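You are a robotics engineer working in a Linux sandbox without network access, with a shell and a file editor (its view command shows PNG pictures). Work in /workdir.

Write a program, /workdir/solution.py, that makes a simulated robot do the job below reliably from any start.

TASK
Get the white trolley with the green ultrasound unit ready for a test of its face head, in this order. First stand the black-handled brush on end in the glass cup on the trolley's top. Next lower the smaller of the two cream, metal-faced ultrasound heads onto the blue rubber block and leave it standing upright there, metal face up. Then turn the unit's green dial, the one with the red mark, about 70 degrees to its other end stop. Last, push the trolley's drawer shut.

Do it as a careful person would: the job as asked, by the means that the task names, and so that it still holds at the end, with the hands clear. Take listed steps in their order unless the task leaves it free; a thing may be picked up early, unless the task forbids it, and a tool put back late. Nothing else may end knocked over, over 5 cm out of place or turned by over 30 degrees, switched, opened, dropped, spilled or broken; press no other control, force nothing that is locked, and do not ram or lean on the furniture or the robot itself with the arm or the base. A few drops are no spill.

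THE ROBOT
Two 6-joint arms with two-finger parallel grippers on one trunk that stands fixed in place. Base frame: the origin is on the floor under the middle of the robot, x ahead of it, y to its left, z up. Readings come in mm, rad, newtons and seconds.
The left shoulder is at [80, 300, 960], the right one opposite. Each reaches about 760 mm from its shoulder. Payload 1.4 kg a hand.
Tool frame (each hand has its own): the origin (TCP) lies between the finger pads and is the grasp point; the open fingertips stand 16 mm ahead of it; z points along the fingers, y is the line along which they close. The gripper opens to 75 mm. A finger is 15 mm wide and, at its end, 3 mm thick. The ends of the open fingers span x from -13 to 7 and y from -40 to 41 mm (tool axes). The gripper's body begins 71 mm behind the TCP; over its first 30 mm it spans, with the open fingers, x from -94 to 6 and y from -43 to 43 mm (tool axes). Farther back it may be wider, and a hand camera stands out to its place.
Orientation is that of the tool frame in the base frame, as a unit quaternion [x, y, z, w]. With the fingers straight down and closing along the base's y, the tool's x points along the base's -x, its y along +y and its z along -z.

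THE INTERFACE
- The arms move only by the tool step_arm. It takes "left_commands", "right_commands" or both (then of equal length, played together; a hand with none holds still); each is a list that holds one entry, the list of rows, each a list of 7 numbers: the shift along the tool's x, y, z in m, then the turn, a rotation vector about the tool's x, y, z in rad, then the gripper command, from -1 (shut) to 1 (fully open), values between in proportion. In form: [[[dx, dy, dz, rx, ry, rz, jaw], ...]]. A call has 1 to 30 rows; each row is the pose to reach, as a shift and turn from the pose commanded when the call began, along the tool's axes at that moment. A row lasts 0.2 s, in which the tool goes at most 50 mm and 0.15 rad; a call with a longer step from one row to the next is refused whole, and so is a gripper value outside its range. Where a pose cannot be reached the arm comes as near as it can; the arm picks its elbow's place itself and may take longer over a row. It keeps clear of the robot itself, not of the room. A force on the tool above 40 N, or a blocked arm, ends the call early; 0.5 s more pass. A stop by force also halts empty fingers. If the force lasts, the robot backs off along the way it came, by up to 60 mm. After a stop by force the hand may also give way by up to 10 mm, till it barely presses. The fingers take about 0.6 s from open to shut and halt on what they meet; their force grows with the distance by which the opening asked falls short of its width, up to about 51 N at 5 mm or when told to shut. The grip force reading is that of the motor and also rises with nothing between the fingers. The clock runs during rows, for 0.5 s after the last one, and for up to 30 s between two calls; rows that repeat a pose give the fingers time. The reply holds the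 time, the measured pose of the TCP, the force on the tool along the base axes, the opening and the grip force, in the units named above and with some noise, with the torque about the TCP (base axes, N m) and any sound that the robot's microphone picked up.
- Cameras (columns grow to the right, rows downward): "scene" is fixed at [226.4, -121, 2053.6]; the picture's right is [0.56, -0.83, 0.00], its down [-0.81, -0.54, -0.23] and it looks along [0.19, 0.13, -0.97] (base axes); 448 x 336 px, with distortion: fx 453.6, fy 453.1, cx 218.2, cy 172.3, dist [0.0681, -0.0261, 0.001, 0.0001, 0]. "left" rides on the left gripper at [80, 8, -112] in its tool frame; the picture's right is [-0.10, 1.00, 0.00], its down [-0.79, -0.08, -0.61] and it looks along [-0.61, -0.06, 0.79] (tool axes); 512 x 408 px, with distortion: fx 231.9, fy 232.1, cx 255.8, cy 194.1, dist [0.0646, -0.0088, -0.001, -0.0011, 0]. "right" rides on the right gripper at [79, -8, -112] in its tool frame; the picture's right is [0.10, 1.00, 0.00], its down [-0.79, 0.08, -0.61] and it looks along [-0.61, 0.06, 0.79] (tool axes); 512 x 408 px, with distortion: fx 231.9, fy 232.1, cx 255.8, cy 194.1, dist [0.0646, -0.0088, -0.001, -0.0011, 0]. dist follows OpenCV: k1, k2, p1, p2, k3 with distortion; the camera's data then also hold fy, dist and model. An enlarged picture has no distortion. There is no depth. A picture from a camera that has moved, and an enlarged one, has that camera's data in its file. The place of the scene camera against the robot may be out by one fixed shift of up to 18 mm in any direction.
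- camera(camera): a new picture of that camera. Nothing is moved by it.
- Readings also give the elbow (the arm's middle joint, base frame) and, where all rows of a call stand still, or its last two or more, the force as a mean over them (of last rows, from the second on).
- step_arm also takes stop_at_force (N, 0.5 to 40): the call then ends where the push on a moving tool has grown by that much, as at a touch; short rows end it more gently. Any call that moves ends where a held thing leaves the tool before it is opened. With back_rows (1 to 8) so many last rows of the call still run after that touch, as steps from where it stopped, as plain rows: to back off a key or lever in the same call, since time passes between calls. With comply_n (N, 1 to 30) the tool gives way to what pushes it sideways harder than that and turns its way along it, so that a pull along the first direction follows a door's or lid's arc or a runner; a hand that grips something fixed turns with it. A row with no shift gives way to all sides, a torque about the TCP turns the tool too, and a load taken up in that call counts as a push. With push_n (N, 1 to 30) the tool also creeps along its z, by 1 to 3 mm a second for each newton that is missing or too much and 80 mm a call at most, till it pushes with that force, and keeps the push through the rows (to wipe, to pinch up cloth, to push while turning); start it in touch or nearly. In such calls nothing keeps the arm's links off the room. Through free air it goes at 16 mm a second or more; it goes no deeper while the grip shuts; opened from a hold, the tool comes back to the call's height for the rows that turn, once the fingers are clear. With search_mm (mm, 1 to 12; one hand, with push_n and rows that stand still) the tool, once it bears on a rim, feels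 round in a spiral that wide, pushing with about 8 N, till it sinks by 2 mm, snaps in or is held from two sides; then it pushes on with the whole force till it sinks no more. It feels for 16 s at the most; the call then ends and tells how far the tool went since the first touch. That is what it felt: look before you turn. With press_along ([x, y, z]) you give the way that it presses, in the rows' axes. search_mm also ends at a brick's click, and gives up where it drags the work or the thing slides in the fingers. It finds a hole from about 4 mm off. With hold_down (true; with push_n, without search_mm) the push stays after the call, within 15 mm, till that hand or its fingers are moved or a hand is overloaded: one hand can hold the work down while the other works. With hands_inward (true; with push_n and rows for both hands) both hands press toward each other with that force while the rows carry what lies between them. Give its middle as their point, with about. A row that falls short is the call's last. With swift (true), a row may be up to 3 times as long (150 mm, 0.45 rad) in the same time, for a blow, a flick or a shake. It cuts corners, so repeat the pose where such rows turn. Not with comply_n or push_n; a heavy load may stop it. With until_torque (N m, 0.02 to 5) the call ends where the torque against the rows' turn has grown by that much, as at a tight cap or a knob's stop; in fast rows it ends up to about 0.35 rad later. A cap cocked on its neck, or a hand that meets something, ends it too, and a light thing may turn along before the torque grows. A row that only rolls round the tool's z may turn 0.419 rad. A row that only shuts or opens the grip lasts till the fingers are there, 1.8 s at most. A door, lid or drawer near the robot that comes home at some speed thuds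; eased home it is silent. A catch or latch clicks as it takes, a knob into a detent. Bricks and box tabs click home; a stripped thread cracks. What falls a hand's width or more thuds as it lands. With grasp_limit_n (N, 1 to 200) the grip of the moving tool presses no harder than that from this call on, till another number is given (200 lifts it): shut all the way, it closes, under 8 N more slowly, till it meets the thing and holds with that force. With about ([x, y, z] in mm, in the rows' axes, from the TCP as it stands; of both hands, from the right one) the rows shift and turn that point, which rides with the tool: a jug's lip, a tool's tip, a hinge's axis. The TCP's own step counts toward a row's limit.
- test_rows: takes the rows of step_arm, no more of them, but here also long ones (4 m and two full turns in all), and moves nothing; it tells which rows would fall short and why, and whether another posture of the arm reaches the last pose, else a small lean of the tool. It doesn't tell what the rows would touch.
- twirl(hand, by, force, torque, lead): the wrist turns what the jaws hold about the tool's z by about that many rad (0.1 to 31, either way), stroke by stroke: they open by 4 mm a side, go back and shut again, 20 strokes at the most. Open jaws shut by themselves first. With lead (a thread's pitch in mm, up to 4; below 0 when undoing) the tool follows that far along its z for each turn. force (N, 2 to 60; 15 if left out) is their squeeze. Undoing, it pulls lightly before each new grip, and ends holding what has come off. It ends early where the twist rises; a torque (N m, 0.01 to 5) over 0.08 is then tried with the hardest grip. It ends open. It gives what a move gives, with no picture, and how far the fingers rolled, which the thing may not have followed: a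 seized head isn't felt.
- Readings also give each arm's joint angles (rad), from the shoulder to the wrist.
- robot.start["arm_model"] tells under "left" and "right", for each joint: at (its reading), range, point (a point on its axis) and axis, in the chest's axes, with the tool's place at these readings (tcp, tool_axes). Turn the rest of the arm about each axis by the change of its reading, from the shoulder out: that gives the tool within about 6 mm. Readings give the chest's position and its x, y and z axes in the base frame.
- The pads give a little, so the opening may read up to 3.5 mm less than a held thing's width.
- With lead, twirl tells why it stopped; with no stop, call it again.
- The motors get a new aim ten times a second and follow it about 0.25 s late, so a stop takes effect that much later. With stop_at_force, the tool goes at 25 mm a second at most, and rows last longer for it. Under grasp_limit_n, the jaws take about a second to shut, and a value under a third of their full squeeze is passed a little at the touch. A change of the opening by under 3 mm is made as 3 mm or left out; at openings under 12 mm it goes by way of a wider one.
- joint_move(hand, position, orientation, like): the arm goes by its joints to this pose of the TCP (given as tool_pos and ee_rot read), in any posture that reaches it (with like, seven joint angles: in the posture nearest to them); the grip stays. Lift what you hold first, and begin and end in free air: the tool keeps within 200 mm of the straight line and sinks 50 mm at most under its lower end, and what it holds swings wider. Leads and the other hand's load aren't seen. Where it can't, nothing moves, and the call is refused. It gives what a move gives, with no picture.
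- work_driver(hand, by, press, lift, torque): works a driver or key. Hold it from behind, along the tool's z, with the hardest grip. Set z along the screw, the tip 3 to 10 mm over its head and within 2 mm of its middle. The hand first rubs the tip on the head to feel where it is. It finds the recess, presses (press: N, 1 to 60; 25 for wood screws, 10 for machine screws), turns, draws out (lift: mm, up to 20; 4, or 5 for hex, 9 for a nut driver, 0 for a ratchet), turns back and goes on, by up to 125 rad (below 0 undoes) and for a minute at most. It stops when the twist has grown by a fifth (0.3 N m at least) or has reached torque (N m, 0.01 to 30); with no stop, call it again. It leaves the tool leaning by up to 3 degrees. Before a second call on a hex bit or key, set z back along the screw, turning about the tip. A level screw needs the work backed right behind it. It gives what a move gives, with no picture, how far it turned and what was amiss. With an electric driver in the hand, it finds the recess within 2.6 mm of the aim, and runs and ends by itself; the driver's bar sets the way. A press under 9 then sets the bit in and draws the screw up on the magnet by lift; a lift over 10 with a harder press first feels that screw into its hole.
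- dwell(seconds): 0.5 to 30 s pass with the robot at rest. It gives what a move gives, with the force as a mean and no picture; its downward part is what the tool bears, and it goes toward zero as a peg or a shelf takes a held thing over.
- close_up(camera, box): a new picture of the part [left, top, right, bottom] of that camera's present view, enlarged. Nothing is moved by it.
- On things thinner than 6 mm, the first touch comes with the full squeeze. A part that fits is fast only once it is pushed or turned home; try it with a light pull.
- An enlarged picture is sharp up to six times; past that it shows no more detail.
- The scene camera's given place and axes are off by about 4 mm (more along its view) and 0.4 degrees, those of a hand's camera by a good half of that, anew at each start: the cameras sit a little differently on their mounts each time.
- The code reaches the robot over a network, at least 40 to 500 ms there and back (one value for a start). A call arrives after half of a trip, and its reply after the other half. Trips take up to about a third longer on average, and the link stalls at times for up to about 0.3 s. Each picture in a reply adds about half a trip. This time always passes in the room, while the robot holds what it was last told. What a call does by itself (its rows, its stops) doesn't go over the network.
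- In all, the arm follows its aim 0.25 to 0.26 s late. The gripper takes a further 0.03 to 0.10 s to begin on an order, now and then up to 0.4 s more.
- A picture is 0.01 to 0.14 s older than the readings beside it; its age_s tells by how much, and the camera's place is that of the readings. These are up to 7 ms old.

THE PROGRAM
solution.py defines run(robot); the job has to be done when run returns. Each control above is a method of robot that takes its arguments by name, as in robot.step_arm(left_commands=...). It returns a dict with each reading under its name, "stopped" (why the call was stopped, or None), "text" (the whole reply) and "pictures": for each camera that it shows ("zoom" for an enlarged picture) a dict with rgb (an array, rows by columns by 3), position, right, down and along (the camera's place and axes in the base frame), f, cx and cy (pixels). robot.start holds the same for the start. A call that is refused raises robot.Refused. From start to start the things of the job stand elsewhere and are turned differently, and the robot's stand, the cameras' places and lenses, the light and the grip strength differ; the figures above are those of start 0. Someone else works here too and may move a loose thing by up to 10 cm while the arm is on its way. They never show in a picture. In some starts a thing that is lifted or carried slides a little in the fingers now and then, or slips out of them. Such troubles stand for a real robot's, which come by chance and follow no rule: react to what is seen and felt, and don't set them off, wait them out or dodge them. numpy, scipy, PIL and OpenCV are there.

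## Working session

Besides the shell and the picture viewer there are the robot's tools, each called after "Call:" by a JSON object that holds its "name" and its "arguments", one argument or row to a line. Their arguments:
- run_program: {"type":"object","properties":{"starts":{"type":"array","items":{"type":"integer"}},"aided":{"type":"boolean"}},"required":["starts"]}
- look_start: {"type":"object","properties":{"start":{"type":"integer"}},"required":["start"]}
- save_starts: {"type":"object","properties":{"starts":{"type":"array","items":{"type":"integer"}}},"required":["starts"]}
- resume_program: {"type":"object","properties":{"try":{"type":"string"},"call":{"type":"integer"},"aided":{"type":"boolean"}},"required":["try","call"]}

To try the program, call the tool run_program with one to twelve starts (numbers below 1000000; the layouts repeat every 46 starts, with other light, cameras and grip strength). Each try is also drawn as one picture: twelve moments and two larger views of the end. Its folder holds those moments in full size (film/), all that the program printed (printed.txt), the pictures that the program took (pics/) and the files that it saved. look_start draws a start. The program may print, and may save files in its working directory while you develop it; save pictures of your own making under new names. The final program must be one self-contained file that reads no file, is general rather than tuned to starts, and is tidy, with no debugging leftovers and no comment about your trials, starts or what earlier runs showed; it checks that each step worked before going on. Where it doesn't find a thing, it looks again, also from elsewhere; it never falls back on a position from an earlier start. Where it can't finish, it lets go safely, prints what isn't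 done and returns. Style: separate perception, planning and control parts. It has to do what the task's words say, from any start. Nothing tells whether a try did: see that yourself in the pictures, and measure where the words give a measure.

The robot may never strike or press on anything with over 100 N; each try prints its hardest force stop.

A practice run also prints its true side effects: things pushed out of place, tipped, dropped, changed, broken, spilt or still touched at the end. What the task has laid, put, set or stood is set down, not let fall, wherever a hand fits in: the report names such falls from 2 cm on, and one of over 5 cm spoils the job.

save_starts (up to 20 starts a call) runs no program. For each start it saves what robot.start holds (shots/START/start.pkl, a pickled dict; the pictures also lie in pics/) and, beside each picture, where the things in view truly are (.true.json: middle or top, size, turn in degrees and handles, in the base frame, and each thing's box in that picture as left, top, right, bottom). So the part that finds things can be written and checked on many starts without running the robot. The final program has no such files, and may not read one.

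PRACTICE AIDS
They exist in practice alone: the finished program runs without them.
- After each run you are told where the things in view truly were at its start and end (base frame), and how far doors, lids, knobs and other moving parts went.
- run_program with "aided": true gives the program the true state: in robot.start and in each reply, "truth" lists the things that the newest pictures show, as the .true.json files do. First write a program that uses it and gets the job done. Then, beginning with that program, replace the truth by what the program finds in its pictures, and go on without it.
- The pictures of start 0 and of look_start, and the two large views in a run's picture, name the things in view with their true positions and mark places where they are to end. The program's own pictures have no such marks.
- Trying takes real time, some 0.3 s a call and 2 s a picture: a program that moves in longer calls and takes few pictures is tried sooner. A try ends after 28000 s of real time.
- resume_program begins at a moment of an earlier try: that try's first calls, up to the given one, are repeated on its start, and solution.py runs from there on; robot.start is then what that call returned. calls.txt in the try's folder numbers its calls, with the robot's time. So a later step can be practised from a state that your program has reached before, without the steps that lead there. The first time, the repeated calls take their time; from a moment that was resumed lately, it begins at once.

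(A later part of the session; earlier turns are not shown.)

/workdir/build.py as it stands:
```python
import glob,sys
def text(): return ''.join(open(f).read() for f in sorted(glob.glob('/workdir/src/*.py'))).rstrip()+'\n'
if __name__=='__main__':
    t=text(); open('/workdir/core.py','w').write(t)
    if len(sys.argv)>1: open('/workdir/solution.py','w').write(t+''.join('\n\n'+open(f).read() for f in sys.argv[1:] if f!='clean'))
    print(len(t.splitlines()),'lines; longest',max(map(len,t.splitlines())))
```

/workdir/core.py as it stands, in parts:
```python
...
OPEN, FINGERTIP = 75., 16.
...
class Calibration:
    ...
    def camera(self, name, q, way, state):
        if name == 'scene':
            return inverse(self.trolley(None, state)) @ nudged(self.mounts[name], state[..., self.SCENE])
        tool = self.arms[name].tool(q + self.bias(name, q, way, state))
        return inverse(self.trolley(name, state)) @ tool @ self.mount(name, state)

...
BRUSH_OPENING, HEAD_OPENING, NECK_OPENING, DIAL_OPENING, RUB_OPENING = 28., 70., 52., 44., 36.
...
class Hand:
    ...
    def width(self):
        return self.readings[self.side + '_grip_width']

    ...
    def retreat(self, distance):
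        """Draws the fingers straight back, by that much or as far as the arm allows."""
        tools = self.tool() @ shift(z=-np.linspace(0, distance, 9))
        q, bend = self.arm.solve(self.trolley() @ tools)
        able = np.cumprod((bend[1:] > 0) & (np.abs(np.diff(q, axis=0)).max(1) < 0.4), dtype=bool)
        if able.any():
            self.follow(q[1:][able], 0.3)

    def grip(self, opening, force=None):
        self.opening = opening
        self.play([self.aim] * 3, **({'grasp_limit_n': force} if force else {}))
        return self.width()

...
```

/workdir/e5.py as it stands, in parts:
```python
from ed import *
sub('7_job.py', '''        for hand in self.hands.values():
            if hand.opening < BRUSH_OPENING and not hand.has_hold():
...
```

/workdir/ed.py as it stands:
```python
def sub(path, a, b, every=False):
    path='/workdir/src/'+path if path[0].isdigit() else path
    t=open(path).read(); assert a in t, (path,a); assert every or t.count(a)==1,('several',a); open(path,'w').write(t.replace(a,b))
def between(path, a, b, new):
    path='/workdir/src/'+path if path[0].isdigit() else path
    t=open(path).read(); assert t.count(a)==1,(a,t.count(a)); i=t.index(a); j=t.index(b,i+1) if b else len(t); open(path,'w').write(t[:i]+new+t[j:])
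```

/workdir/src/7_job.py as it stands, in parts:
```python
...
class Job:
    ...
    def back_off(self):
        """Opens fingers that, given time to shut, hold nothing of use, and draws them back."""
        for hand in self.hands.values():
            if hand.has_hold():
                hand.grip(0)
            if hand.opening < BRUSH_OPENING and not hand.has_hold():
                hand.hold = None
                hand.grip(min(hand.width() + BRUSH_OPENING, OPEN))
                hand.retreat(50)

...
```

```bash
cd /workdir && cat src/6_control.py
```

```text
# ======================================================================================================================
# Control
# ======================================================================================================================

class Trouble(Exception):
    """A step can't be finished."""


class Setback(Exception):
    """An attempt at a step went wrong; another may follow."""


Hold = namedtuple('Hold', 'name pose opening pick_path first_pose')
WIDTHS = {'brush': (4, 14), 'head': (26, 54), 'dial': (16, 26)}
WEIGHTS = {'brush': 0.1, 'head': 1.9}


class Hand:
    """Moves one arm along true joint angles, allowing for what its readings miss and for its friction."""
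    FRICTION = np.array([0.2, 0.5, 0.48, 0.34, 0.38, 0.3]) * DEG
    STIFFNESS = np.array([80., 80., 80., 10., 10., 10.]) * 1000
    ROW = np.array([0.14] * 3 + [46.] * 3)

    def __init__(self, robot, side, readings):
        self.robot, self.side, self.readings, self.arm = robot, side, readings, Arm(side)
        self.calibration, self.hold, self.clicks = None, None, 0
        self.way, self.trim, self.opening, self.moves = np.zeros(6), np.zeros(6), OPEN, 0
        self.aim, self.aim_known = self.read(), False

    def read_tool(self):
        turn = Rotation.from_quat(self.readings[self.side + '_ee_rot']).as_matrix()
        return pose(turn, self.readings[self.side + '_tool_pos'])

    def read(self):
        return self.arm.solve(self.read_tool())[0]

    def width(self):
        return self.readings[self.side + '_grip_width']

    def force(self):
        return length(self.readings[self.side + '_wrist_force'])

    def has_hold(self):
        return bool(self.hold) and WIDTHS[self.hold.name][0] < self.width() < WIDTHS[self.hold.name][1]

    def joints(self):
        return self.read() + self.calibration.bias(self.side, self.read(), self.way)

    def trolley(self):
        return self.calibration.trolley(self.side)

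    def tool(self):
        return inverse(self.trolley()) @ self.arm.tool(self.joints())

    def command(self, q, way, force=0 * UP):
        """The aim that brings the arm to rest at true angles q, arriving that way, with its load and a force."""
        read = q - self.calibration.bias(self.side, q - self.calibration.offsets(self.side), way)
        strain = self.strain(q, force + (WEIGHTS[self.hold.name] if self.hold else 0) * UP)
        return np.clip(read + self.FRICTION * way + strain + self.trim, self.arm.low + 0.005, self.arm.high - 0.005)

    def strain(self, q, force):
        """How far the aim has to lie beyond angles q for the soft joints to exert a force (N) at the tool."""
        places = (inverse(self.trolley()) @ self.arm.tool(q[..., None, :] + 1e-4 * np.eye(7, 6, -1)))[..., :3, 3]
        return (places[..., 1:, :] - places[..., :1, :]) @ force / 1e-4 / self.STIFFNESS

    def play(self, aims, **options):
        """Sends aims as rows. A stop or a row that falls short is a setback."""
        for first in range(0, len(aims), 30):
            steps = inverse(self.arm.tool(self.aim)) @ self.arm.tool(np.array(aims[first:first + 30]))
            jaw = np.full(len(steps), 2 * self.opening / OPEN - 1)
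            rows = np.c_[steps[:, :3, 3] / 1000, Rotation.from_matrix(steps[:, :3, :3]).as_rotvec(), jaw]
            try:
                reply = self.robot.step_arm(**{self.side + '_commands': [rows.tolist()]}, **options)
            except self.robot.Refused as refusal:
                self.lose_aim(refusal)
            self.readings.update(reply)
            self.aim, self.moves = aims[first:first + 30][-1], self.moves + 1
            self.clicks += 'click' in str(reply.get('heard'))
            short = 'out of reach' in reply['text']
            if reply['stopped'] or short and np.abs(rows[:, :6]).max() > 1e-6:
                self.lose_aim(reply['stopped'] or 'a pose was out of its reach')
            self.aim_known &= not short

    def lose_aim(self, why):
        self.aim, self.aim_known, self.trim = self.read(), False, np.zeros(6)
        raise Setback(f'the {self.side} arm was stopped: {why}')

    def rows(self, aims, pace):
        """Rows along a fine line of aims, eased in and out; pace 1 is the fastest that a row allows."""
        tools = self.arm.tool(aims)
        steps = difference(tools[1:], tools[:-1]) / self.ROW
        effort = np.max([length(steps[:, :3]), length(steps[:, 3:]), np.abs(np.diff(aims, axis=0)).max(1) / 0.16], 0)
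        done = np.r_[0, np.cumsum(effort + 1e-9)]
        count = int(done[-1] / pace) + 3
        speed = np.minimum(np.minimum(np.arange(count) + 1, count - np.arange(count)) / 2, 1)
        return list(np.stack([np.interp(np.cumsum(speed) / speed.sum() * done[-1], done, a) for a in aims.T], 1))

    def follow(self, waypoints, pace, corners=False, force=0 * UP):
        """Moves through true joint waypoints, slowing down at each if they are corners."""
        rows, before, aim = [], self.joints(), self.aim
        for leg in np.reshape(waypoints, (-1, 1, 6)) if corners else [waypoints]:
            points = np.r_[[before], leg]
            fine = np.concatenate([np.linspace(a, b, int(np.abs(b - a).max() / 0.01) + 3)[1:]
                                   for a, b in zip(points, points[1:])])
            ways = []
            for q in fine:
                self.way, before = np.clip(self.way + (q - before) / (0.1 * DEG), -1, 1), q
                ways.append(self.way)
            aims = self.command(fine, np.array(ways), force)
            rows += self.rows(np.concatenate([np.linspace(aim, aims[0], 5), aims]), pace)
            aim = aims[-1]
        self.play(rows + [aim])

    def travel(self, route, pace):
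        """Moves along a route through free air."""
        self.trim = np.zeros(6)
        self.follow(route[1:], pace, corners=True)
        if length(difference(self.arm.tool(self.joints()), self.arm.tool(route[-1]))[3:]) > 30:
            self.lose_aim('it did not arrive')

    def settle(self, q, tolerance):
        """Corrects the aim until the tool is at true angles q or bears on something."""
        for _ in range(3):
            miss = difference(self.arm.tool(q), self.arm.tool(self.joints()))
            if length(miss[3:]) < tolerance and length(miss[:3]) < tolerance * 0.6 * DEG or self.force() > 18:
                break
            error = q - self.joints()
            way = np.where(np.abs(error) > 0.06 * DEG, np.sign(error), self.way)
            self.trim = np.clip(self.trim + np.where(way == self.way, 0.9, 0.3) * error, -3 * DEG, 3 * DEG)
            self.way = way
            self.play(self.rows(np.linspace(self.aim, self.command(q, way), 5), 0.5))

    def line(self, goal, pace, tolerance=None, force=0 * UP):
        """Moves the tool straight to a pose in the trolley's frame, or through several, pressing with a force.

        With a tolerance it is meant to arrive there; if it is held up, it goes back the way it came."""
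        stops = np.concatenate([[self.tool()], np.reshape(goal, (-1, 4, 4))])
        tools = np.concatenate([slide(a, b, 8)[1:] for a, b in zip(stops, stops[1:])])
        q, bend = self.arm.solve(self.trolley() @ tools)
        course = np.r_[[self.joints()], q]
        if bend.min() < -0.02 or np.abs(np.diff(course, axis=0)).max() > 0.5:
            raise Setback(f'the {self.side} arm cannot go straight there')
        self.follow(q, pace, force=force)
        if tolerance and length((self.tool() - stops[-1])[:3, 3]) > 25:
            self.follow(course[length(q - self.joints()).argmin()::-1], pace)
            raise Setback(f'something is in the way of the {self.side} hand')
        if tolerance:
            self.settle(q[-1], tolerance)

    def retreat(self, distance):
        """Draws the fingers straight back, by that much or as far as the arm allows."""
        tools = self.tool() @ shift(z=-np.linspace(0, distance, 9))
        q, bend = self.arm.solve(self.trolley() @ tools)
        able = np.cumprod((bend[1:] > 0) & (np.abs(np.diff(q, axis=0)).max(1) < 0.4), dtype=bool)
        if able.any():
            self.follow(q[1:][able], 0.3)

    def grip(self, opening, force=None):
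        self.opening = opening
        self.play([self.aim] * 3, **({'grasp_limit_n': force} if force else {}))
        return self.width()

    def rise(self):
        """From the start: up and back, away from whatever is under the fingers."""
        tool = self.read_tool()
        self.play(self.rows(self.arm.solve(slide(tool, shift(x=-80, z=130) @ tool, 20))[0], 0.6))

    def swing_out(self):
        """From there: aside, out of the scene camera's view of the work."""
        self.play(self.rows(np.linspace(self.aim, self.arm.rest, 40), 0.6))

    def restate_aim(self):
        """Gives the arm its present aim as an absolute pose, since rows count from the aim."""
        if not self.aim_known:
            tool = self.arm.tool(self.aim)
            try:
                self.readings.update(self.robot.joint_move(
                    hand=self.side, position=tool[:3, 3].tolist(),
                    orientation=Rotation.from_matrix(tool[:3, :3]).as_quat().tolist(),
                    like=list(self.readings[self.side + '_joint angles'])))
            except self.robot.Refused:
                return
            self.aim_known, self.moves = True, self.moves + 1

    def body(self, forearm_only):
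        """The balls that make up the arm, in the trolley's frame."""
        parts = LINK_BALLS + ([] if forearm_only else [np.r_[PALM_BALLS, finger_balls(self.width())]])
        return self.arm.balls(self.joints(), parts, inverse(self.trolley()))


class Eyes:
    """Takes pictures, keeps the calibration up with them and turns them into views."""

    def __init__(self, robot, hands, screens, rng):
        self.robot, self.hands, self.screens, self.rng = robot, hands, screens, rng
        self.lenses = robot.start['pictures']
        self.mounts = {side: inverse(hand.read_tool()) @ given_pose(self.lenses[side]) for side, hand in hands.items()}
        self.mounts['scene'] = given_pose(self.lenses['scene'])
        self.calibration, self.placed, self.white, self.aligned = None, {}, {}, dict.fromkeys(self.mounts, 0)

    def state(self, name):
        return (None, None) if name == 'scene' else (self.hands[name].read(), self.hands[name].way)

    def window(self, name, camera, point, span):
        """The box of the camera's picture that holds all within span of a point; None if the point is outside."""
        lens, local = self.lenses[name], carry(inverse(camera), [point])[0]
        size, slope = np.array(lens['rgb'].shape[1::-1]), local[:2] / max(local[Z], 1)
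        bent = 1 + np.polyval(np.r_[lens.get('dist', [0, 0])[1::-1], 0], min(slope @ slope, 3))
        middle = slope * bent * lens['f'] + (lens['cx'], lens['cy'])
        if local[Z] < 40 or (np.abs(middle - size / 2) > size * 0.62).any():
            return None
        half = size * np.clip(span * lens['f'] / local[Z] / size[1] * np.hypot(1, length(slope)), 1 / 12, 0.5)
        middle = np.clip(middle, half, size - half)
        return np.r_[middle - half, middle + half].round().astype(int).tolist()

    def shoot(self, name, box=None):
        box = box or [0, 0, *self.lenses[name]['rgb'].shape[1::-1]]
        return Picture(self.robot.close_up(camera=name, box=box)['pictures']['zoom'])

    def mask(self, name, picture, camera):
        """Marks what the robot itself hides."""
        picture.conceal(camera, np.concatenate([hand.body(side == name) for side, hand in self.hands.items()]))
        if name != 'scene':
            finger = np.array(FINGER_HULL) + (0, self.hands[name].width() / 2, 0)
            picture.conceal(self.calibration.mount(name), NO_BALLS, [PALM_HULL, finger, finger * (1, -1, 1)])

    def use(self, trolley):
        self.calibration = Calibration(trolley, {side: hand.arm for side, hand in self.hands.items()}, self.mounts)
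        for hand in self.hands.values():
            hand.calibration = self.calibration

    def fit(self, name, picture):
        """Aligns a picture with the trolley; a good fit adds to the calibration."""
        guess, doubt = self.calibration.predict(name, *self.state(name))
        self.mask(name, picture, guess)
        picture.screens = self.screens() + (-6, 6, -6, 6, 0, 3)
        best = Alignment(guess, None, 0, 0)
        for slack, least in ((0, 0.42), (60, 0.5)):
            found = align(picture, guess, doubt + slack * Calibration.NOISE, self.rng)
            if found.count > max(25, 1.2 * best.count) and found.share > least:
                best = found
            if best.share > 0.75:
                break
        if best.count:
            self.calibration.add(name, *self.state(name), best.camera, best.information)
            self.aligned[name] += 1
        return best.camera, best.count

    def find_trolley(self):
        wide, found = self.shoot('scene'), []
        for trolley in guess_trolley(wide):
            self.use(trolley)
            wide.cover[:] = 1e4
            camera, count = self.fit('scene', wide)
            found.append((count, self.calibration.trolley()))
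        count, trolley = max(found, key=lambda entry: entry[0], default=(0, None))
        if count:
            self.use(trolley)
            camera = self.calibration.predict('scene')[0]
            picture = self.shoot('scene', self.window('scene', camera, (0, 130, 900), 360))
            camera, _ = self.fit('scene', picture)
            self.placed['scene'], self.white['scene'] = (0, camera), View(picture, camera).white
        return count > 0

    def view(self, name, point, span):
        """A fresh view of the surroundings of a point, or None if this camera isn't turned there."""
        moves = 0 if name == 'scene' else self.hands[name].moves
        box = self.window(name, self.calibration.predict(name, *self.state(name))[0], point, span)
        if box is None:
            return None
        if self.placed.get(name, [None])[0] != moves:
            picture = self.shoot(name)
            camera, count = self.fit(name, picture)
            if not self.aligned[name]:
                return None
            view = View(picture, camera, self.white.get(name))
            self.placed[name], self.white[name] = (moves, camera), view.white
            if box[2] - box[0] > 0.6 * picture.size[0]:
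                return view
        picture, camera = self.shoot(name, box), self.placed[name][1]
        self.mask(name, picture, camera)
        return View(picture, camera, self.white[name])

    def views(self, point, span, names=('left', 'right', 'scene')):
        return [view for view in (self.view(name, point, span) for name in names) if view]
```

```bash
cd /workdir && python -c "
import cv2,glob,numpy as np
fs=sorted(glob.glob('runs/048_start2045/film/*.png'))
ims=[cv2.imread(f) for f in fs]; print(ims[0].shape)
sel=[1,2,3,4,5,6,7,9]
H,W=ims[0].shape[:2]
out=[]
for i in sel:
    c=ims[i][int(H*.4):H, int(W*.35):W]; c=cv2.resize(c,(520,int(520*c.shape[0]/c.shape[1])),interpolation=cv2.INTER_CUBIC); cv2.putText(c,fs[i].split('_')[-1],(5,20),0,.6,(0,0,255),2); out.append(c)
out.append(out[-1]*0)
cv2.imwrite('view.png',np.vstack([np.hstack(out[i:i+3]) for i in (0,3,6)]))
"; grep -n "def plan_brush_fish" -A32 src/5_planning.py; grep -n "def plan_brush_drag" -A26 src/5_planning.py
```

```text
(400, 640, 3)
286:def plan_brush_fish(planner, brush, flat):
287-    """The same for a brush deeper under the unit: the fingertips go level into the gap, then down on a thin part.
288-
289-    Bristles that lie flat reach farthest forward, but the stroke rolls them on edge, so they serve only once."""
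290-    along, lean, swing, roll = grid((20, 45, 164) if flat else (20, 45), np.arange(54, 71, 4) * DEG,
291-                                    np.arange(-40, 41, 10) * DEG, (0, np.pi)).T
292-    (x, y, _), bristles = carry(brush, vectors(0, 0, along)).T, along > FERRULE
293-    deepest = UNIT[2] + 7 + 4 * np.tan(lean) * np.cos(swing)
294-    overlap, depth = deepest - y + np.where(bristles, 4, -4 - along / 20), np.minimum(y + 12, deepest)
295-    stops = [(3, 59), (np.minimum(y - 6, UNIT[2] - 3), 14), (depth, 13), (depth + 4, 13), (35, 8), (25, 50)]
296-    hand = spin(Z, swing) @ spin(X, np.pi + lean) @ spin(Z, roll) @ shift(x=1, z=-FINGERTIP)
297-    paths = np.stack([shift(x, back, TOP + height) @ hand for back, height in stops], 1)
298-    costs = 2 + 3 * bristles + 8 * ramp(overlap, 7, 0) + (lean - 54 * DEG) / (8 * DEG) + (swing / (30 * DEG)) ** 2
299-    costs += 1e3 * ((overlap < -4) | (y < UNIT[2] - 10))
300-    plan = planner.without('brush').best(paths, costs, 1, 10, ('board', 'unit', 'drawer'))
301-    return plan if plan and plan.cost < 1e3 else None
302-
303-
304-def plan_brush_place(planner, cup, held, bristles_down, now=None):
305-    """Down into the cup, to where the brush leans away from the block, then the hand back."""
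306-    planner, held = planner.holding('brush', held), held @ brush_end(bristles_down)
307-    azimuth, lean, roll = grid(np.arange(0, 181, 30), (6, 13, 20), np.arange(0, 360, 15)).T * DEG
308-    turn = spin(Z, azimuth) @ spin(Y, lean) @ spin(Z, roll)
309-    foot = cup @ spin(Z, azimuth) @ shift(x=-45 * np.tan(lean), z=CUP_FLOOR + 3)
310-    above = cup @ shift(z=CUP_HEIGHT + 30) @ turn @ inverse(held)
311-    inside = pose(place=foot[:, :3, 3]) @ turn @ inverse(held)
312-    paths = np.concatenate([slide(above, inside, 3), (inside @ shift(z=-60))[:, None]], 1)
313-    costs = ((azimuth - np.pi / 2) / (80 * DEG)) ** 2 + ((lean - 12 * DEG) / (10 * DEG)) ** 2
314-    if now is not None:
315-        costs += length(planner.joints(above)[0] - now)
316-    return planner.best(paths, costs, 4, 20, ('cup', 'board', 'block'))
317-
318-
264:def plan_brush_drag(planner, brush):
265-    """Shut fingertips onto a brush that lies hard by the unit or under its edge, toward the front with it, and up."""
266-    planner, body = planner.without('brush'), carry(brush, BALLS['brush'][:, :3])
267-    around = planner.without('board').without('unit').without('drawer').solids
268-    drags = vectors((0, 35, -35, 70, -70), min(14 - body[:, Y].mean(), -20), 0)
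269-    swept = body[:, None, None] + drags * np.linspace(.2, 1, 5)[:, None, None]
270-    drag = drags[np.minimum(solid_gaps(swept, around).min((0, 1, 3)), 14).argmax()]
271-    along, lean, swing, roll = grid(np.arange(10, 161, 15), np.arange(30, 71, 10) * DEG, np.arange(-50, 51, 10) * DEG,
272-                                    np.arange(0, 360, 20) * DEG).T
273-    spots = carry(brush, vectors(0, 0, along))
274-    behind = np.minimum(UNIT[2] - 12 + 16 * lean * np.cos(roll) ** 4 - spots[:, Y], 6)
275-    on = pose(place=spots + vectors(0, behind, 7)) @ spin(Z, swing) @ spin(X, np.pi + lean) @ spin(Z, roll)
276-    on = on @ shift(x=1, z=-FINGERTIP)
277-    off = pose(place=drag) @ on
278-    paths = np.stack([shift(y=-55, z=45) @ on, shift(y=-8, z=9) @ on, on, off, shift(y=-5, z=45) @ off], 1)
279-    costs = ((along - 90) / 60) ** 2 + (swing / (30 * DEG)) ** 2 + ((lean - 50 * DEG) / (25 * DEG)) ** 2
280-    costs += ((6 - behind) / 3) ** 2 + 1e3 * (behind < -3) + ramp(off[:, Y, 3], -15, -35) * 5 + 8 * np.sin(roll) ** 2
281-    costs += 14 * ramp(spots[:, Y], UNIT[2] - 8, UNIT[2] + 2)
282-    plan = planner.best(paths, costs, 3, 15, ('board', 'unit', 'drawer'))
283-    return plan if plan and plan.cost < 1e3 else None
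284-
285-
286-def plan_brush_fish(planner, brush, flat):
287-    """The same for a brush deeper under the unit: the fingertips go level into the gap, then down on a thin part.
288-
289-    Bristles that lie flat reach farthest forward, but the stroke rolls them on edge, so they serve only once."""
290-    along, lean, swing, roll = grid((20, 45, 164) if flat else (20, 45), np.arange(54, 71, 4) * DEG,
```

View /workdir/view.png

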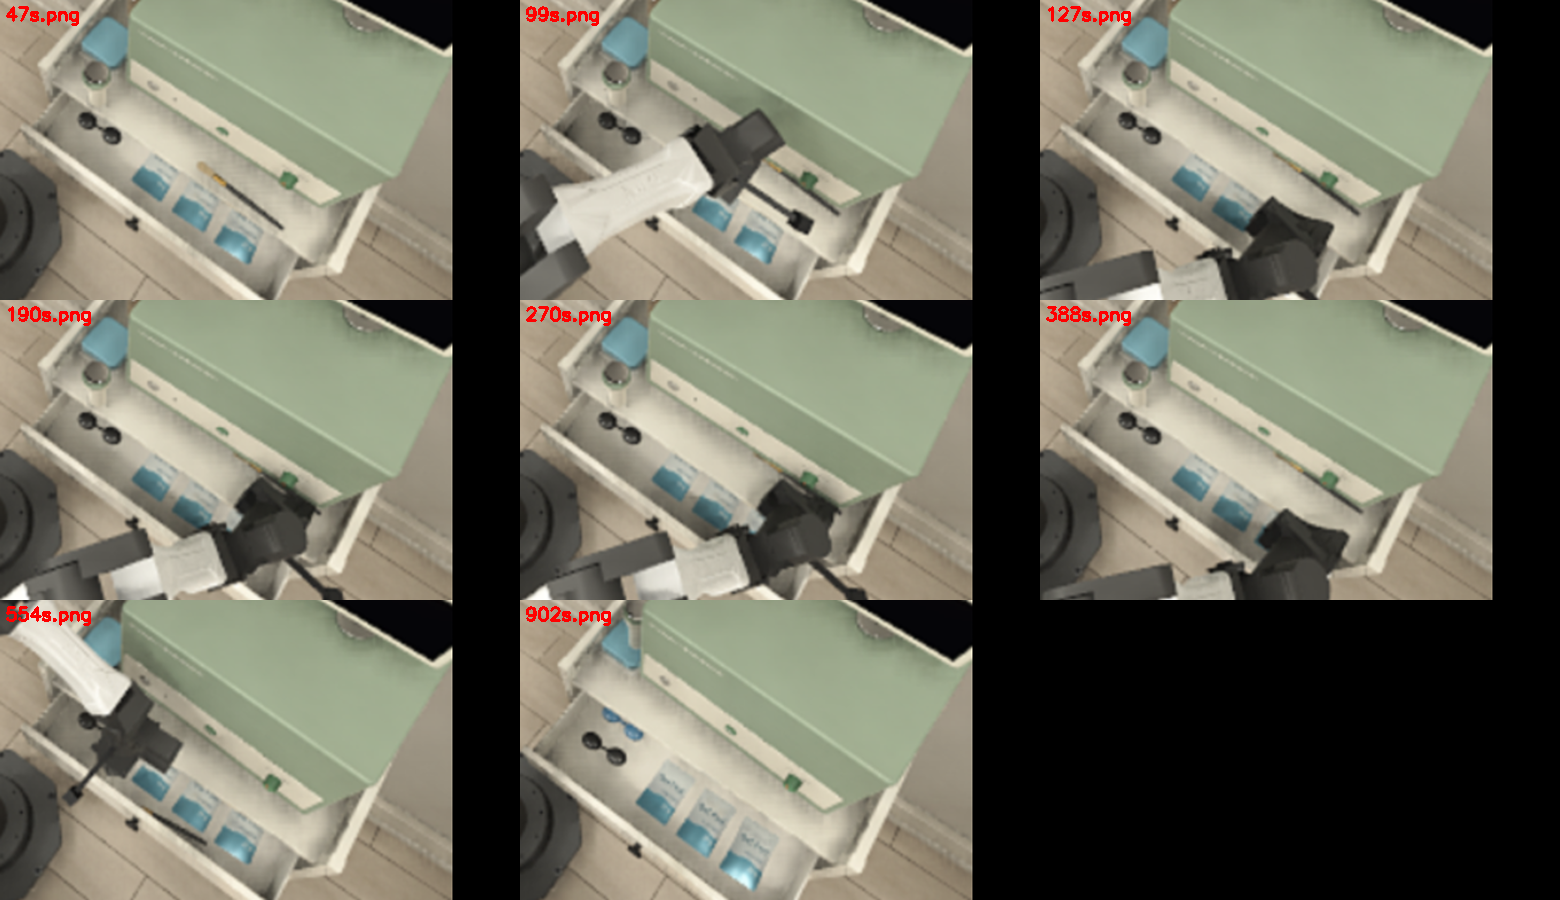

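```bash
cd /workdir && cat > solution.py <<'EOF'
def run(robot):
    s = robot.start
    print({k: s[k] for k in s if k.startswith('right') and 'elbow' not in k}, s.get('stopped'))
    robot.camera(camera='right'); robot.close_up(camera='scene', box=[200, 170, 400, 320])
EOF
cat harness.py | head -120; cat mk.sh
```

```text
# ---------------- development harness (not part of the final program)
import pickle, sys, time, traceback
np.set_printoptions(precision=1, suppress=True, linewidth=200)
_LOG = open('log.txt', 'w'); _REC = []; _S = dict(n=0, truth={}, job=None, pics=0)
_NAMES = {'mask brush': 'brush', 'stick cup': 'cup', 'face ultrasound head': 'head', 'test block': 'block'}
def _log(*a):
    print('[%d]' % _S['n'], *a, file=_LOG, flush=True)
def _short(v):
    if isinstance(v, Plan): return 'Plan(c%.1f clr%.0f p%s z%s)' % (v.cost, v.clearance, v.tools[-1][:3, 3], v.tools[-1][:3, 2] * 100)
    if isinstance(v, Move): return 'Move(c%.1f %s %s %s)' % (v.cost, v.side, _short(v.pick), _short(v.place))
    if isinstance(v, Match): return 'Match(v%s z%.0f s%s f%s e%.0f)' % (np.round(v.values, 2).tolist(), v.pose[2, 3], (v.shown * 100).astype(int), (v.fit * 100).astype(int), v.score)
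    if isinstance(v, tuple): return '(' + ', '.join(_short(x) for x in v) + ')'
    if isinstance(v, np.ndarray) and v.shape == (4, 4): return 'T%s' % v[:3, 3]
    if isinstance(v, np.ndarray) and v.size > 8: return 'array%s' % (v.shape,)
    if isinstance(v, float): return '%.2f' % v
    return str(v)[:150]
def _truth(reply):
    for t in reply.get('truth') or []:
        if t['name'] == 'white trolley drawer' and 'F' not in _S:
            v = -unit(t['axis']); _S['F'] = pose(np.stack([[v[1], -v[0], 0], v, UP], 1), np.r_[np.array(t['centre'][:2]) + v[:2] * (t['now'] - 100), 0])
    for t in reply.get('truth') or []:
        if 'F' not in _S: break
        if t['name'] in _NAMES:
            val = (tuple(carry(inverse(_S['F']), [t['centre']])[0].round().astype(int).tolist()), round(t.get('yaw', 0) - np.arctan2(_S['F'][1, 0], _S['F'][0, 0]) / DEG), t.get('tilt'))
        elif 'now' in t: val = t['now']
        else: continue
        if _S['truth'].get(t['name']) != val: _log('      TRUE', t['name'], val)
        _S['truth'][t['name']] = val
class _Proxy:
    def __init__(self, robot):
        for c in ('left', 'right', 'scene'):
            if c not in robot.start['pictures']: robot.start['pictures'][c] = robot.camera(camera=c)['pictures'][c]
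        self._r = robot; self.start = robot.start; self.Refused = robot.Refused; _REC.append(('start', {}, robot.start)); _truth(robot.start)
    def __getattr__(self, name):
        def call(**kw):
            try: r = getattr(self._r, name)(**kw)
            except self.Refused as e:
                _log('REFUSED', name, e); raise
            _S['n'] += 1
            if name == 'close_up':
                _S['pics'] += 1; _log('   pic', _S['pics'], kw['camera'], kw['box'])
            elif r.get('stopped') or r.get('heard') or 'out of reach' in r.get('text', ''): _log('   REPLY', r.get('stopped'), r.get('heard'), [l for l in r['text'].splitlines() if 'out of reach' in l])
            _REC.append((name, kw, {k: v for k, v in r.items()})); _truth(r)
            return r
        return call
def _trace(owner, name, after=None):
    f = owner[name] if isinstance(owner, dict) else getattr(owner, name)
    def g(*a, **k):
        t0 = time.time(); r = f(*a, **k)
        _log(name, after(r, *a, **k) if after else _short(r), '%.1fs' % (time.time() - t0) if time.time() - t0 > 2 else '')
        return r
    if isinstance(owner, dict): owner[name] = g
    else: setattr(owner, name, g)
    return g
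def _at(h, goal=None):
    T = h.tool(); e = '' if goal is None else 'miss %s %s' % (difference(T, goal)[3:], difference(T, goal)[:3] / DEG)
    return '%s at %s %s w%.1f F%s' % (h.side, T[:3, 3], e, h.width(), np.array(h.readings[h.side + '_wrist_force']))
for _n in [n for n in list(globals()) if n.startswith('find_') or n in ('plan_brush_shift', 'plan_head', 'plan_dial', 'plan_drawer', 'plan_view', 'plan_drawer_pull', 'plan_brush_drag', 'plan_dial_rub')]:
    _g = _trace(globals(), _n)
    for _k, _v in list(globals().get('LOOKS', {}).items()):
        _v.finders[:] = [_g if _f.__name__ == _n else _f for _f in _v.finders]
_trace(Hand, 'line', lambda r, h, goal, *a, **k: _at(h, np.reshape(goal, (-1, 4, 4))[-1]))
_trace(Hand, 'settle', lambda r, h, q, *a: _at(h, inverse(h.trolley()) @ h.arm.tool(q)) + ' trim %s' % (h.trim / DEG))
_trace(Hand, 'grip', lambda r, h, *a, **k: '%s ' % (a,) + _at(h))
_trace(Job, 'travel', lambda r, j, h, q, *a, **k: _at(h, inverse(h.trolley()) @ h.arm.tool(q)) + ' dq %s' % ((h.joints() - q) / DEG * h.way))
_trace(Job, 'review_head', lambda r, j, h: 'off %.1f lean %.1f' % (r[0], r[1] / DEG))
_trace(Job, 'pinch_brush', lambda r, j, h, p: 'bd%d %s' % (j.bristles_down, _short(p)))
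_align = align
def align(picture, guess, doubt, rng):
    r = _align(picture, guess, doubt, rng); e = difference(r[0], guess); _log('   align n%d f%.2f' % r[2:], e[:3] / DEG, e[3:]); return r
_run = run
def run(robot):
    import builtins
    _print = builtins.print
    def both(*a, **k):
        if 'file' not in k: _log('PRINT', *a)
        _print(*a, **k)
    globals()['print'] = both
    t0 = time.time()
    if robot.start['time'] > 0: Hand.rise = lambda h: None
    try: _run(_Proxy(robot))
    except Exception: both(traceback.format_exc()[-900:])
    both('calls', _S['n'], 'pics', _S['pics'], '%.0fs' % (time.time() - t0))
    pickle.dump(_REC, open('rec.pkl', 'wb'))
def _held(r, j, h, v):
    T = h.tool() @ h.hold.pose; mid = carry(T, [(0, 0, 87.5 if h.hold.name == 'brush' else 69)])[0]
    t = _S['truth'].get({'brush': 'mask brush', 'head': 'face ultrasound head'}[h.hold.name])
    return 'n%d est %s err %s' % (len(v), mid, t and mid - t[0])
_trace(Job, 'review_hold', _held)
#!/bin/bash
# usage: mk.sh mode...  -> solution.py with harness and the given self-made mishaps
python build.py harness.py
if [ $# -gt 0 ]; then echo "_MODES = '$*'.split()" >> solution.py; cat inject.py >> solution.py; fi
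```

Call:
{"name": "resume_program", "arguments": {
  "try": "048_start2045",
  "call": 147
}}

```text
start 2045: the program ran to its end; ended at 402 s after 2 calls; force stops 1, the hardest at 40 N; side effects: mask brush is still touched; contour is still touched; picture: runs/049_start2045/film.png
truly, at the start (base frame, mm): mask brush middle [599.0, -144.0, 770.0], turned 132.0 degrees; stick cup middle [499.0, 252.0, 810.0], turned -132.0 degrees; face ultrasound head middle [382.0, 69.0, 834.0], turned 134.0 degrees; test block middle [423.0, 180.0, 783.0], turned 42.0 degrees; ultrasound unit head dial middle [660.0, -146.0, 853.0], turned to 0.0 degrees (shut 0.0, open 70.0); white trolley drawer middle [505.0, -61.0, 671.0], slid to 100.0 (shut 0.0, open 270.0); lip wands box middle [548.0, 315.0, 796.0], turned -45.0 degrees; ultrasound unit power button middle [479.0, 48.0, 857.0], slid to -0.0 (shut 0.0, open 2.0); eye shield middle [426.0, 103.0, 654.0], turned -49.0 degrees; ultrasound unit start button middle [578.0, -51.0, 857.0], slid to -0.0 (shut 0.0, open 2.0); ultrasound unit cord middle [687.0, 326.0, 763.0]; body ultrasound head middle [598.0, 194.0, 1106.0], turned -135.0 degrees; gel pad sachet middle [556.0, -120.0, 651.0], turned -42.0 degrees; eye shield middle [379.0, 53.0, 654.0], turned -41.0 degrees; gel pad sachet middle [624.0, -188.0, 651.0], turned -42.0 degrees; gel pad sachet middle [489.0, -53.0, 651.0], turned -46.0 degrees
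truly, at the end (base frame, mm): mask brush middle [672.0, -129.0, 771.0], turned 133.0 degrees; stick cup middle [499.0, 252.0, 810.0], turned -132.0 degrees; face ultrasound head middle [382.0, 69.0, 834.0], turned 134.0 degrees; test block middle [423.0, 180.0, 783.0], turned 42.0 degrees; ultrasound unit head dial middle [663.0, -145.0, 853.0], turned to 0.0 degrees (shut 0.0, open 70.0); white trolley drawer middle [505.0, -61.0, 671.0], slid to 100.0 (shut 0.0, open 270.0); gel pad sachet middle [624.0, -188.0, 651.0], turned -42.0 degrees; ultrasound unit start button middle [581.0, -51.0, 857.0], slid to -0.0 (shut 0.0, open 2.0); gel pad sachet middle [556.0, -120.0, 651.0], turned -42.0 degrees; ultrasound unit middle [673.0, 43.0, 979.0], turned -44.0 degrees; gel pad sachet middle [489.0, -53.0, 651.0], turned -46.0 degrees; ultrasound unit power button middle [481.0, 47.0, 857.0], slid to -0.0 (shut 0.0, open 2.0); lip wands box middle [548.0, 315.0, 796.0], turned -45.0 degrees; body ultrasound head middle [598.0, 194.0, 1106.0], turned -135.0 degrees; eye shield middle [379.0, 53.0, 654.0], turned -41.0 degrees
truly, parts that move: ultrasound unit head dial turns from 0 (shut) to 70 (open) degrees: 0 at the start, 0 to 0 on the way, 0 at the end; white trolley drawer slides from 0 (shut) to 270 (open) mm: 100 at the start, 100 to 100 on the way, 100 at the end; ultrasound unit power button slides from 0 (shut) to 2 (open) mm: -0 at the start, -0 to -0 on the way, -0 at the end; ultrasound unit start button slides from 0 (shut) to 2 (open) mm: -0 at the start, -0 to -0 on the way, -0 at the end
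{'right_tool_pos': [717.2, -183.0, 777.9], 'right_ee_rot': [0.744, -0.388, 0.244, -0.486], 'right_wrist_force': [0.1, 0.2, 0.4], 'right_torque': [-0.05, 0.01, 0.06], 'right_grip_width': 0.0, 'right_finger_force': 36.0, 'right_joint angles': [0.126, 1.197, 0.0, 1.384, -0.541, 1.119, -1.775], "right joints allow a turn about the tool's z of": [3.84, -0.175]} stopped in row 15 (right hand): the force on the tool passed its limit at 40 N (the readings are from after the stop); the commanded pose is now the measured one
```

Call:
{"name": "resume_program", "arguments": {
  "try": "048_start2045",
  "call": 149
}}

```text
start 2045: the program ran to its end; ended at 407 s after 2 calls; force stops 1, the hardest at 40 N; side effects: mask brush is still touched; contour is still touched; picture: runs/050_start2045/film.png
truly, at the start (base frame, mm): mask brush middle [599.0, -144.0, 770.0], turned 132.0 degrees; stick cup middle [499.0, 252.0, 810.0], turned -132.0 degrees; face ultrasound head middle [382.0, 69.0, 834.0], turned 134.0 degrees; test block middle [423.0, 180.0, 783.0], turned 42.0 degrees; ultrasound unit head dial middle [660.0, -146.0, 853.0], turned to 0.0 degrees (shut 0.0, open 70.0); white trolley drawer middle [505.0, -61.0, 671.0], slid to 100.0 (shut 0.0, open 270.0); lip wands box middle [548.0, 315.0, 796.0], turned -45.0 degrees; ultrasound unit power button middle [479.0, 48.0, 857.0], slid to -0.0 (shut 0.0, open 2.0); eye shield middle [426.0, 103.0, 654.0], turned -49.0 degrees; ultrasound unit start button middle [578.0, -51.0, 857.0], slid to -0.0 (shut 0.0, open 2.0); ultrasound unit cord middle [687.0, 326.0, 763.0]; body ultrasound head middle [598.0, 194.0, 1106.0], turned -135.0 degrees; gel pad sachet middle [556.0, -120.0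, 651.0], turned -42.0 degrees; eye shield middle [379.0, 53.0, 654.0], turned -41.0 degrees; gel pad sachet middle [624.0, -188.0, 651.0], turned -42.0 degrees; gel pad sachet middle [489.0, -53.0, 651.0], turned -46.0 degrees
truly, at the end (base frame, mm): mask brush middle [629.0, -140.0, 770.0], turned 133.0 degrees; stick cup middle [499.0, 252.0, 810.0], turned -132.0 degrees; face ultrasound head middle [382.0, 69.0, 834.0], turned 134.0 degrees; test block middle [423.0, 180.0, 783.0], turned 42.0 degrees; ultrasound unit head dial middle [638.0, -142.0, 872.0], turned to 0.0 degrees (shut 0.0, open 70.0); white trolley drawer middle [505.0, -61.0, 671.0], slid to 100.0 (shut 0.0, open 270.0); gel pad sachet middle [624.0, -188.0, 651.0], turned -42.0 degrees; gel pad sachet middle [556.0, -120.0, 651.0], turned -42.0 degrees; ultrasound unit start button middle [563.0, -41.0, 875.0], slid to -0.0 (shut 0.0, open 2.0); swab jar lid middle [711.0, -159.0, 584.0], turned -135.0 degrees; gel pad sachet middle [489.0, -53.0, 651.0], turned -46.0 degrees; ultrasound unit middle [670.0, 51.0, 987.0], turned -49.0 degrees; glass swab jar middle [711.0, -159.0, 490.0], turned -135.0 degrees; ultrasound unit power button middle [472.0, 65.0, 875.0], slid to -0.0 (shut 0.0, open 2.0); lip wands box middle [548.0, 315.0, 796.0], turned -45.0 degrees; body ultrasound head middle [615.0, 215.0, 1109.0], turned -135.0 degrees
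truly, parts that move: ultrasound unit head dial turns from 0 (shut) to 70 (open) degrees: 0 at the start, 0 to 0 on the way, 0 at the end; white trolley drawer slides from 0 (shut) to 270 (open) mm: 100 at the start, 100 to 100 on the way, 100 at the end; ultrasound unit power button slides from 0 (shut) to 2 (open) mm: -0 at the start, -0 to -0 on the way, -0 at the end; ultrasound unit start button slides from 0 (shut) to 2 (open) mm: -0 at the start, -0 to -0 on the way, -0 at the end
{'right_tool_pos': [680.0, -197.2, 789.2], 'right_ee_rot': [0.754, -0.374, 0.249, -0.48], 'right_wrist_force': [11.5, 6.1, -7.3], 'right_torque': [-0.37, -0.02, -0.08], 'right_grip_width': 22.8, 'right_finger_force': 0.1, 'right_joint angles': [0.103, 1.061, 0.0, 1.642, -0.646, 1.094, -1.827], "right joints allow a turn about the tool's z of": [3.84, -0.175]} None
```

```bash
cd /workdir && sed -i "s/'plan_brush_drag', 'plan_dial_rub')\]/'plan_brush_drag', 'plan_brush_fish', 'plan_dial_rub')]/" harness.py && python - <<'EOF'
from ed import *
sub('7_job.py','''        """Opens fingers that, given time to shut, hold nothing of use, and draws them back."""
''','''        """Draws back fingers that, given time to shut, hold nothing of use; they let go of anything else first."""
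''')
sub('7_job.py','''                hand.grip(min(hand.width() + BRUSH_OPENING, OPEN))
                hand.retreat(50)''','''                if hand.width() > 1.5:
                    hand.grip(min(hand.width() + BRUSH_OPENING, OPEN))
                hand.retreat(50)''')
EOF
./mk.sh; grep -n "BRUSH_OPENING *[,=]" src/*.py | head -3; cat br.sh
```

```text
2203 lines; longest 120
src/5_planning.py:229:BRUSH_OPENING, HEAD_OPENING, NECK_OPENING, DIAL_OPENING, RUB_OPENING = 28., 70., 52., 44., 36.
src/7_job.py:278:        tools = self.close_in(hand, 'brush', pick, BRUSH_OPENING, 18)
src/7_job.py:334:            place = plan_brush_place(self.planner(hand, BRUSH_OPENING, self.other(hand).arm.rest), self.things['cup'],
#!/bin/bash
d=$(ls -d runs/*start$1 | tail -1); echo $d; sed '/pinch_brush/q' $d/log.txt | grep "TRUE mask\|PRINT\|REPLY\|line " | sed -e 's/  */ /g' -e 's/\[ /[/g' -e 's/miss.*F/F/' -e 's/mask brush //' | cut -c1-90 | head -${2:-40}
```

Call:
{"name": "resume_program", "arguments": {
  "try": "048_start2045",
  "call": 38,
  "aided": true
}}

```text
start 2045: the program ran to its end; ended at 824 s after 278 calls; force stops 0; side effects: none; picture: runs/051_start2045/film.png
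truly, at the start (base frame, mm): mask brush middle [599.0, -144.0, 770.0], turned 132.0 degrees; stick cup middle [499.0, 252.0, 810.0], turned -132.0 degrees; face ultrasound head middle [382.0, 69.0, 834.0], turned 134.0 degrees; test block middle [423.0, 180.0, 783.0], turned 42.0 degrees; ultrasound unit head dial middle [660.0, -146.0, 853.0], turned to 0.0 degrees (shut 0.0, open 70.0); white trolley drawer middle [505.0, -61.0, 671.0], slid to 100.0 (shut 0.0, open 270.0); lip wands box middle [548.0, 315.0, 796.0], turned -45.0 degrees; ultrasound unit power button middle [479.0, 48.0, 857.0], slid to -0.0 (shut 0.0, open 2.0); eye shield middle [426.0, 103.0, 654.0], turned -49.0 degrees; ultrasound unit start button middle [578.0, -51.0, 857.0], slid to -0.0 (shut 0.0, open 2.0); ultrasound unit cord middle [687.0, 326.0, 763.0]; body ultrasound head middle [598.0, 194.0, 1106.0], turned -135.0 degrees; gel pad sachet middle [556.0, -120.0, 651.0], turned -42.0 degrees; eye shield middle [379.0, 53.0, 654.0], turned -41.0 degrees; gel pad sachet middle [624.0, -188.0, 651.0], turned -42.0 degrees; gel pad sachet middle [489.0, -53.0, 651.0], turned -46.0 degrees
truly, at the end (base frame, mm): mask brush middle [516.0, 262.0, 849.0], turned 36.0 degrees; stick cup middle [499.0, 252.0, 810.0], turned -133.0 degrees; face ultrasound head middle [421.0, 181.0, 870.0], turned 134.0 degrees; test block middle [423.0, 180.0, 783.0], turned 42.0 degrees; ultrasound unit head dial middle [660.0, -146.0, 853.0], turned to 70.0 degrees (shut 0.0, open 70.0); white trolley drawer middle [576.0, 10.0, 671.0], slid to -0.0 (shut 0.0, open 270.0); lip wands box middle [548.0, 315.0, 796.0], turned -45.0 degrees; body ultrasound head middle [598.0, 194.0, 1106.0], turned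 -135.0 degrees
truly, parts that move: ultrasound unit head dial turns from 0 (shut) to 70 (open) degrees: 0 at the start, 0 to 70 on the way, 70 at the end; white trolley drawer slides from 0 (shut) to 270 (open) mm: 100 at the start, -0 to 100 on the way, -0 at the end; ultrasound unit power button slides from 0 (shut) to 2 (open) mm: -0 at the start, -0 to -0 on the way, -0 at the end; ultrasound unit start button slides from 0 (shut) to 2 (open) mm: -0 at the start, -0 to -0 on the way, -0 at the end
Setback: the right arm was stopped: stopped in row 3 (right hand): the held thing left the tool; the commanded pose is now the measured one
Setback: the right arm was stopped: stopped in row 8 (right hand): the held thing left the tool; the commanded pose is now the measured one
The job is done.
calls 275 pics 113 1187s
```

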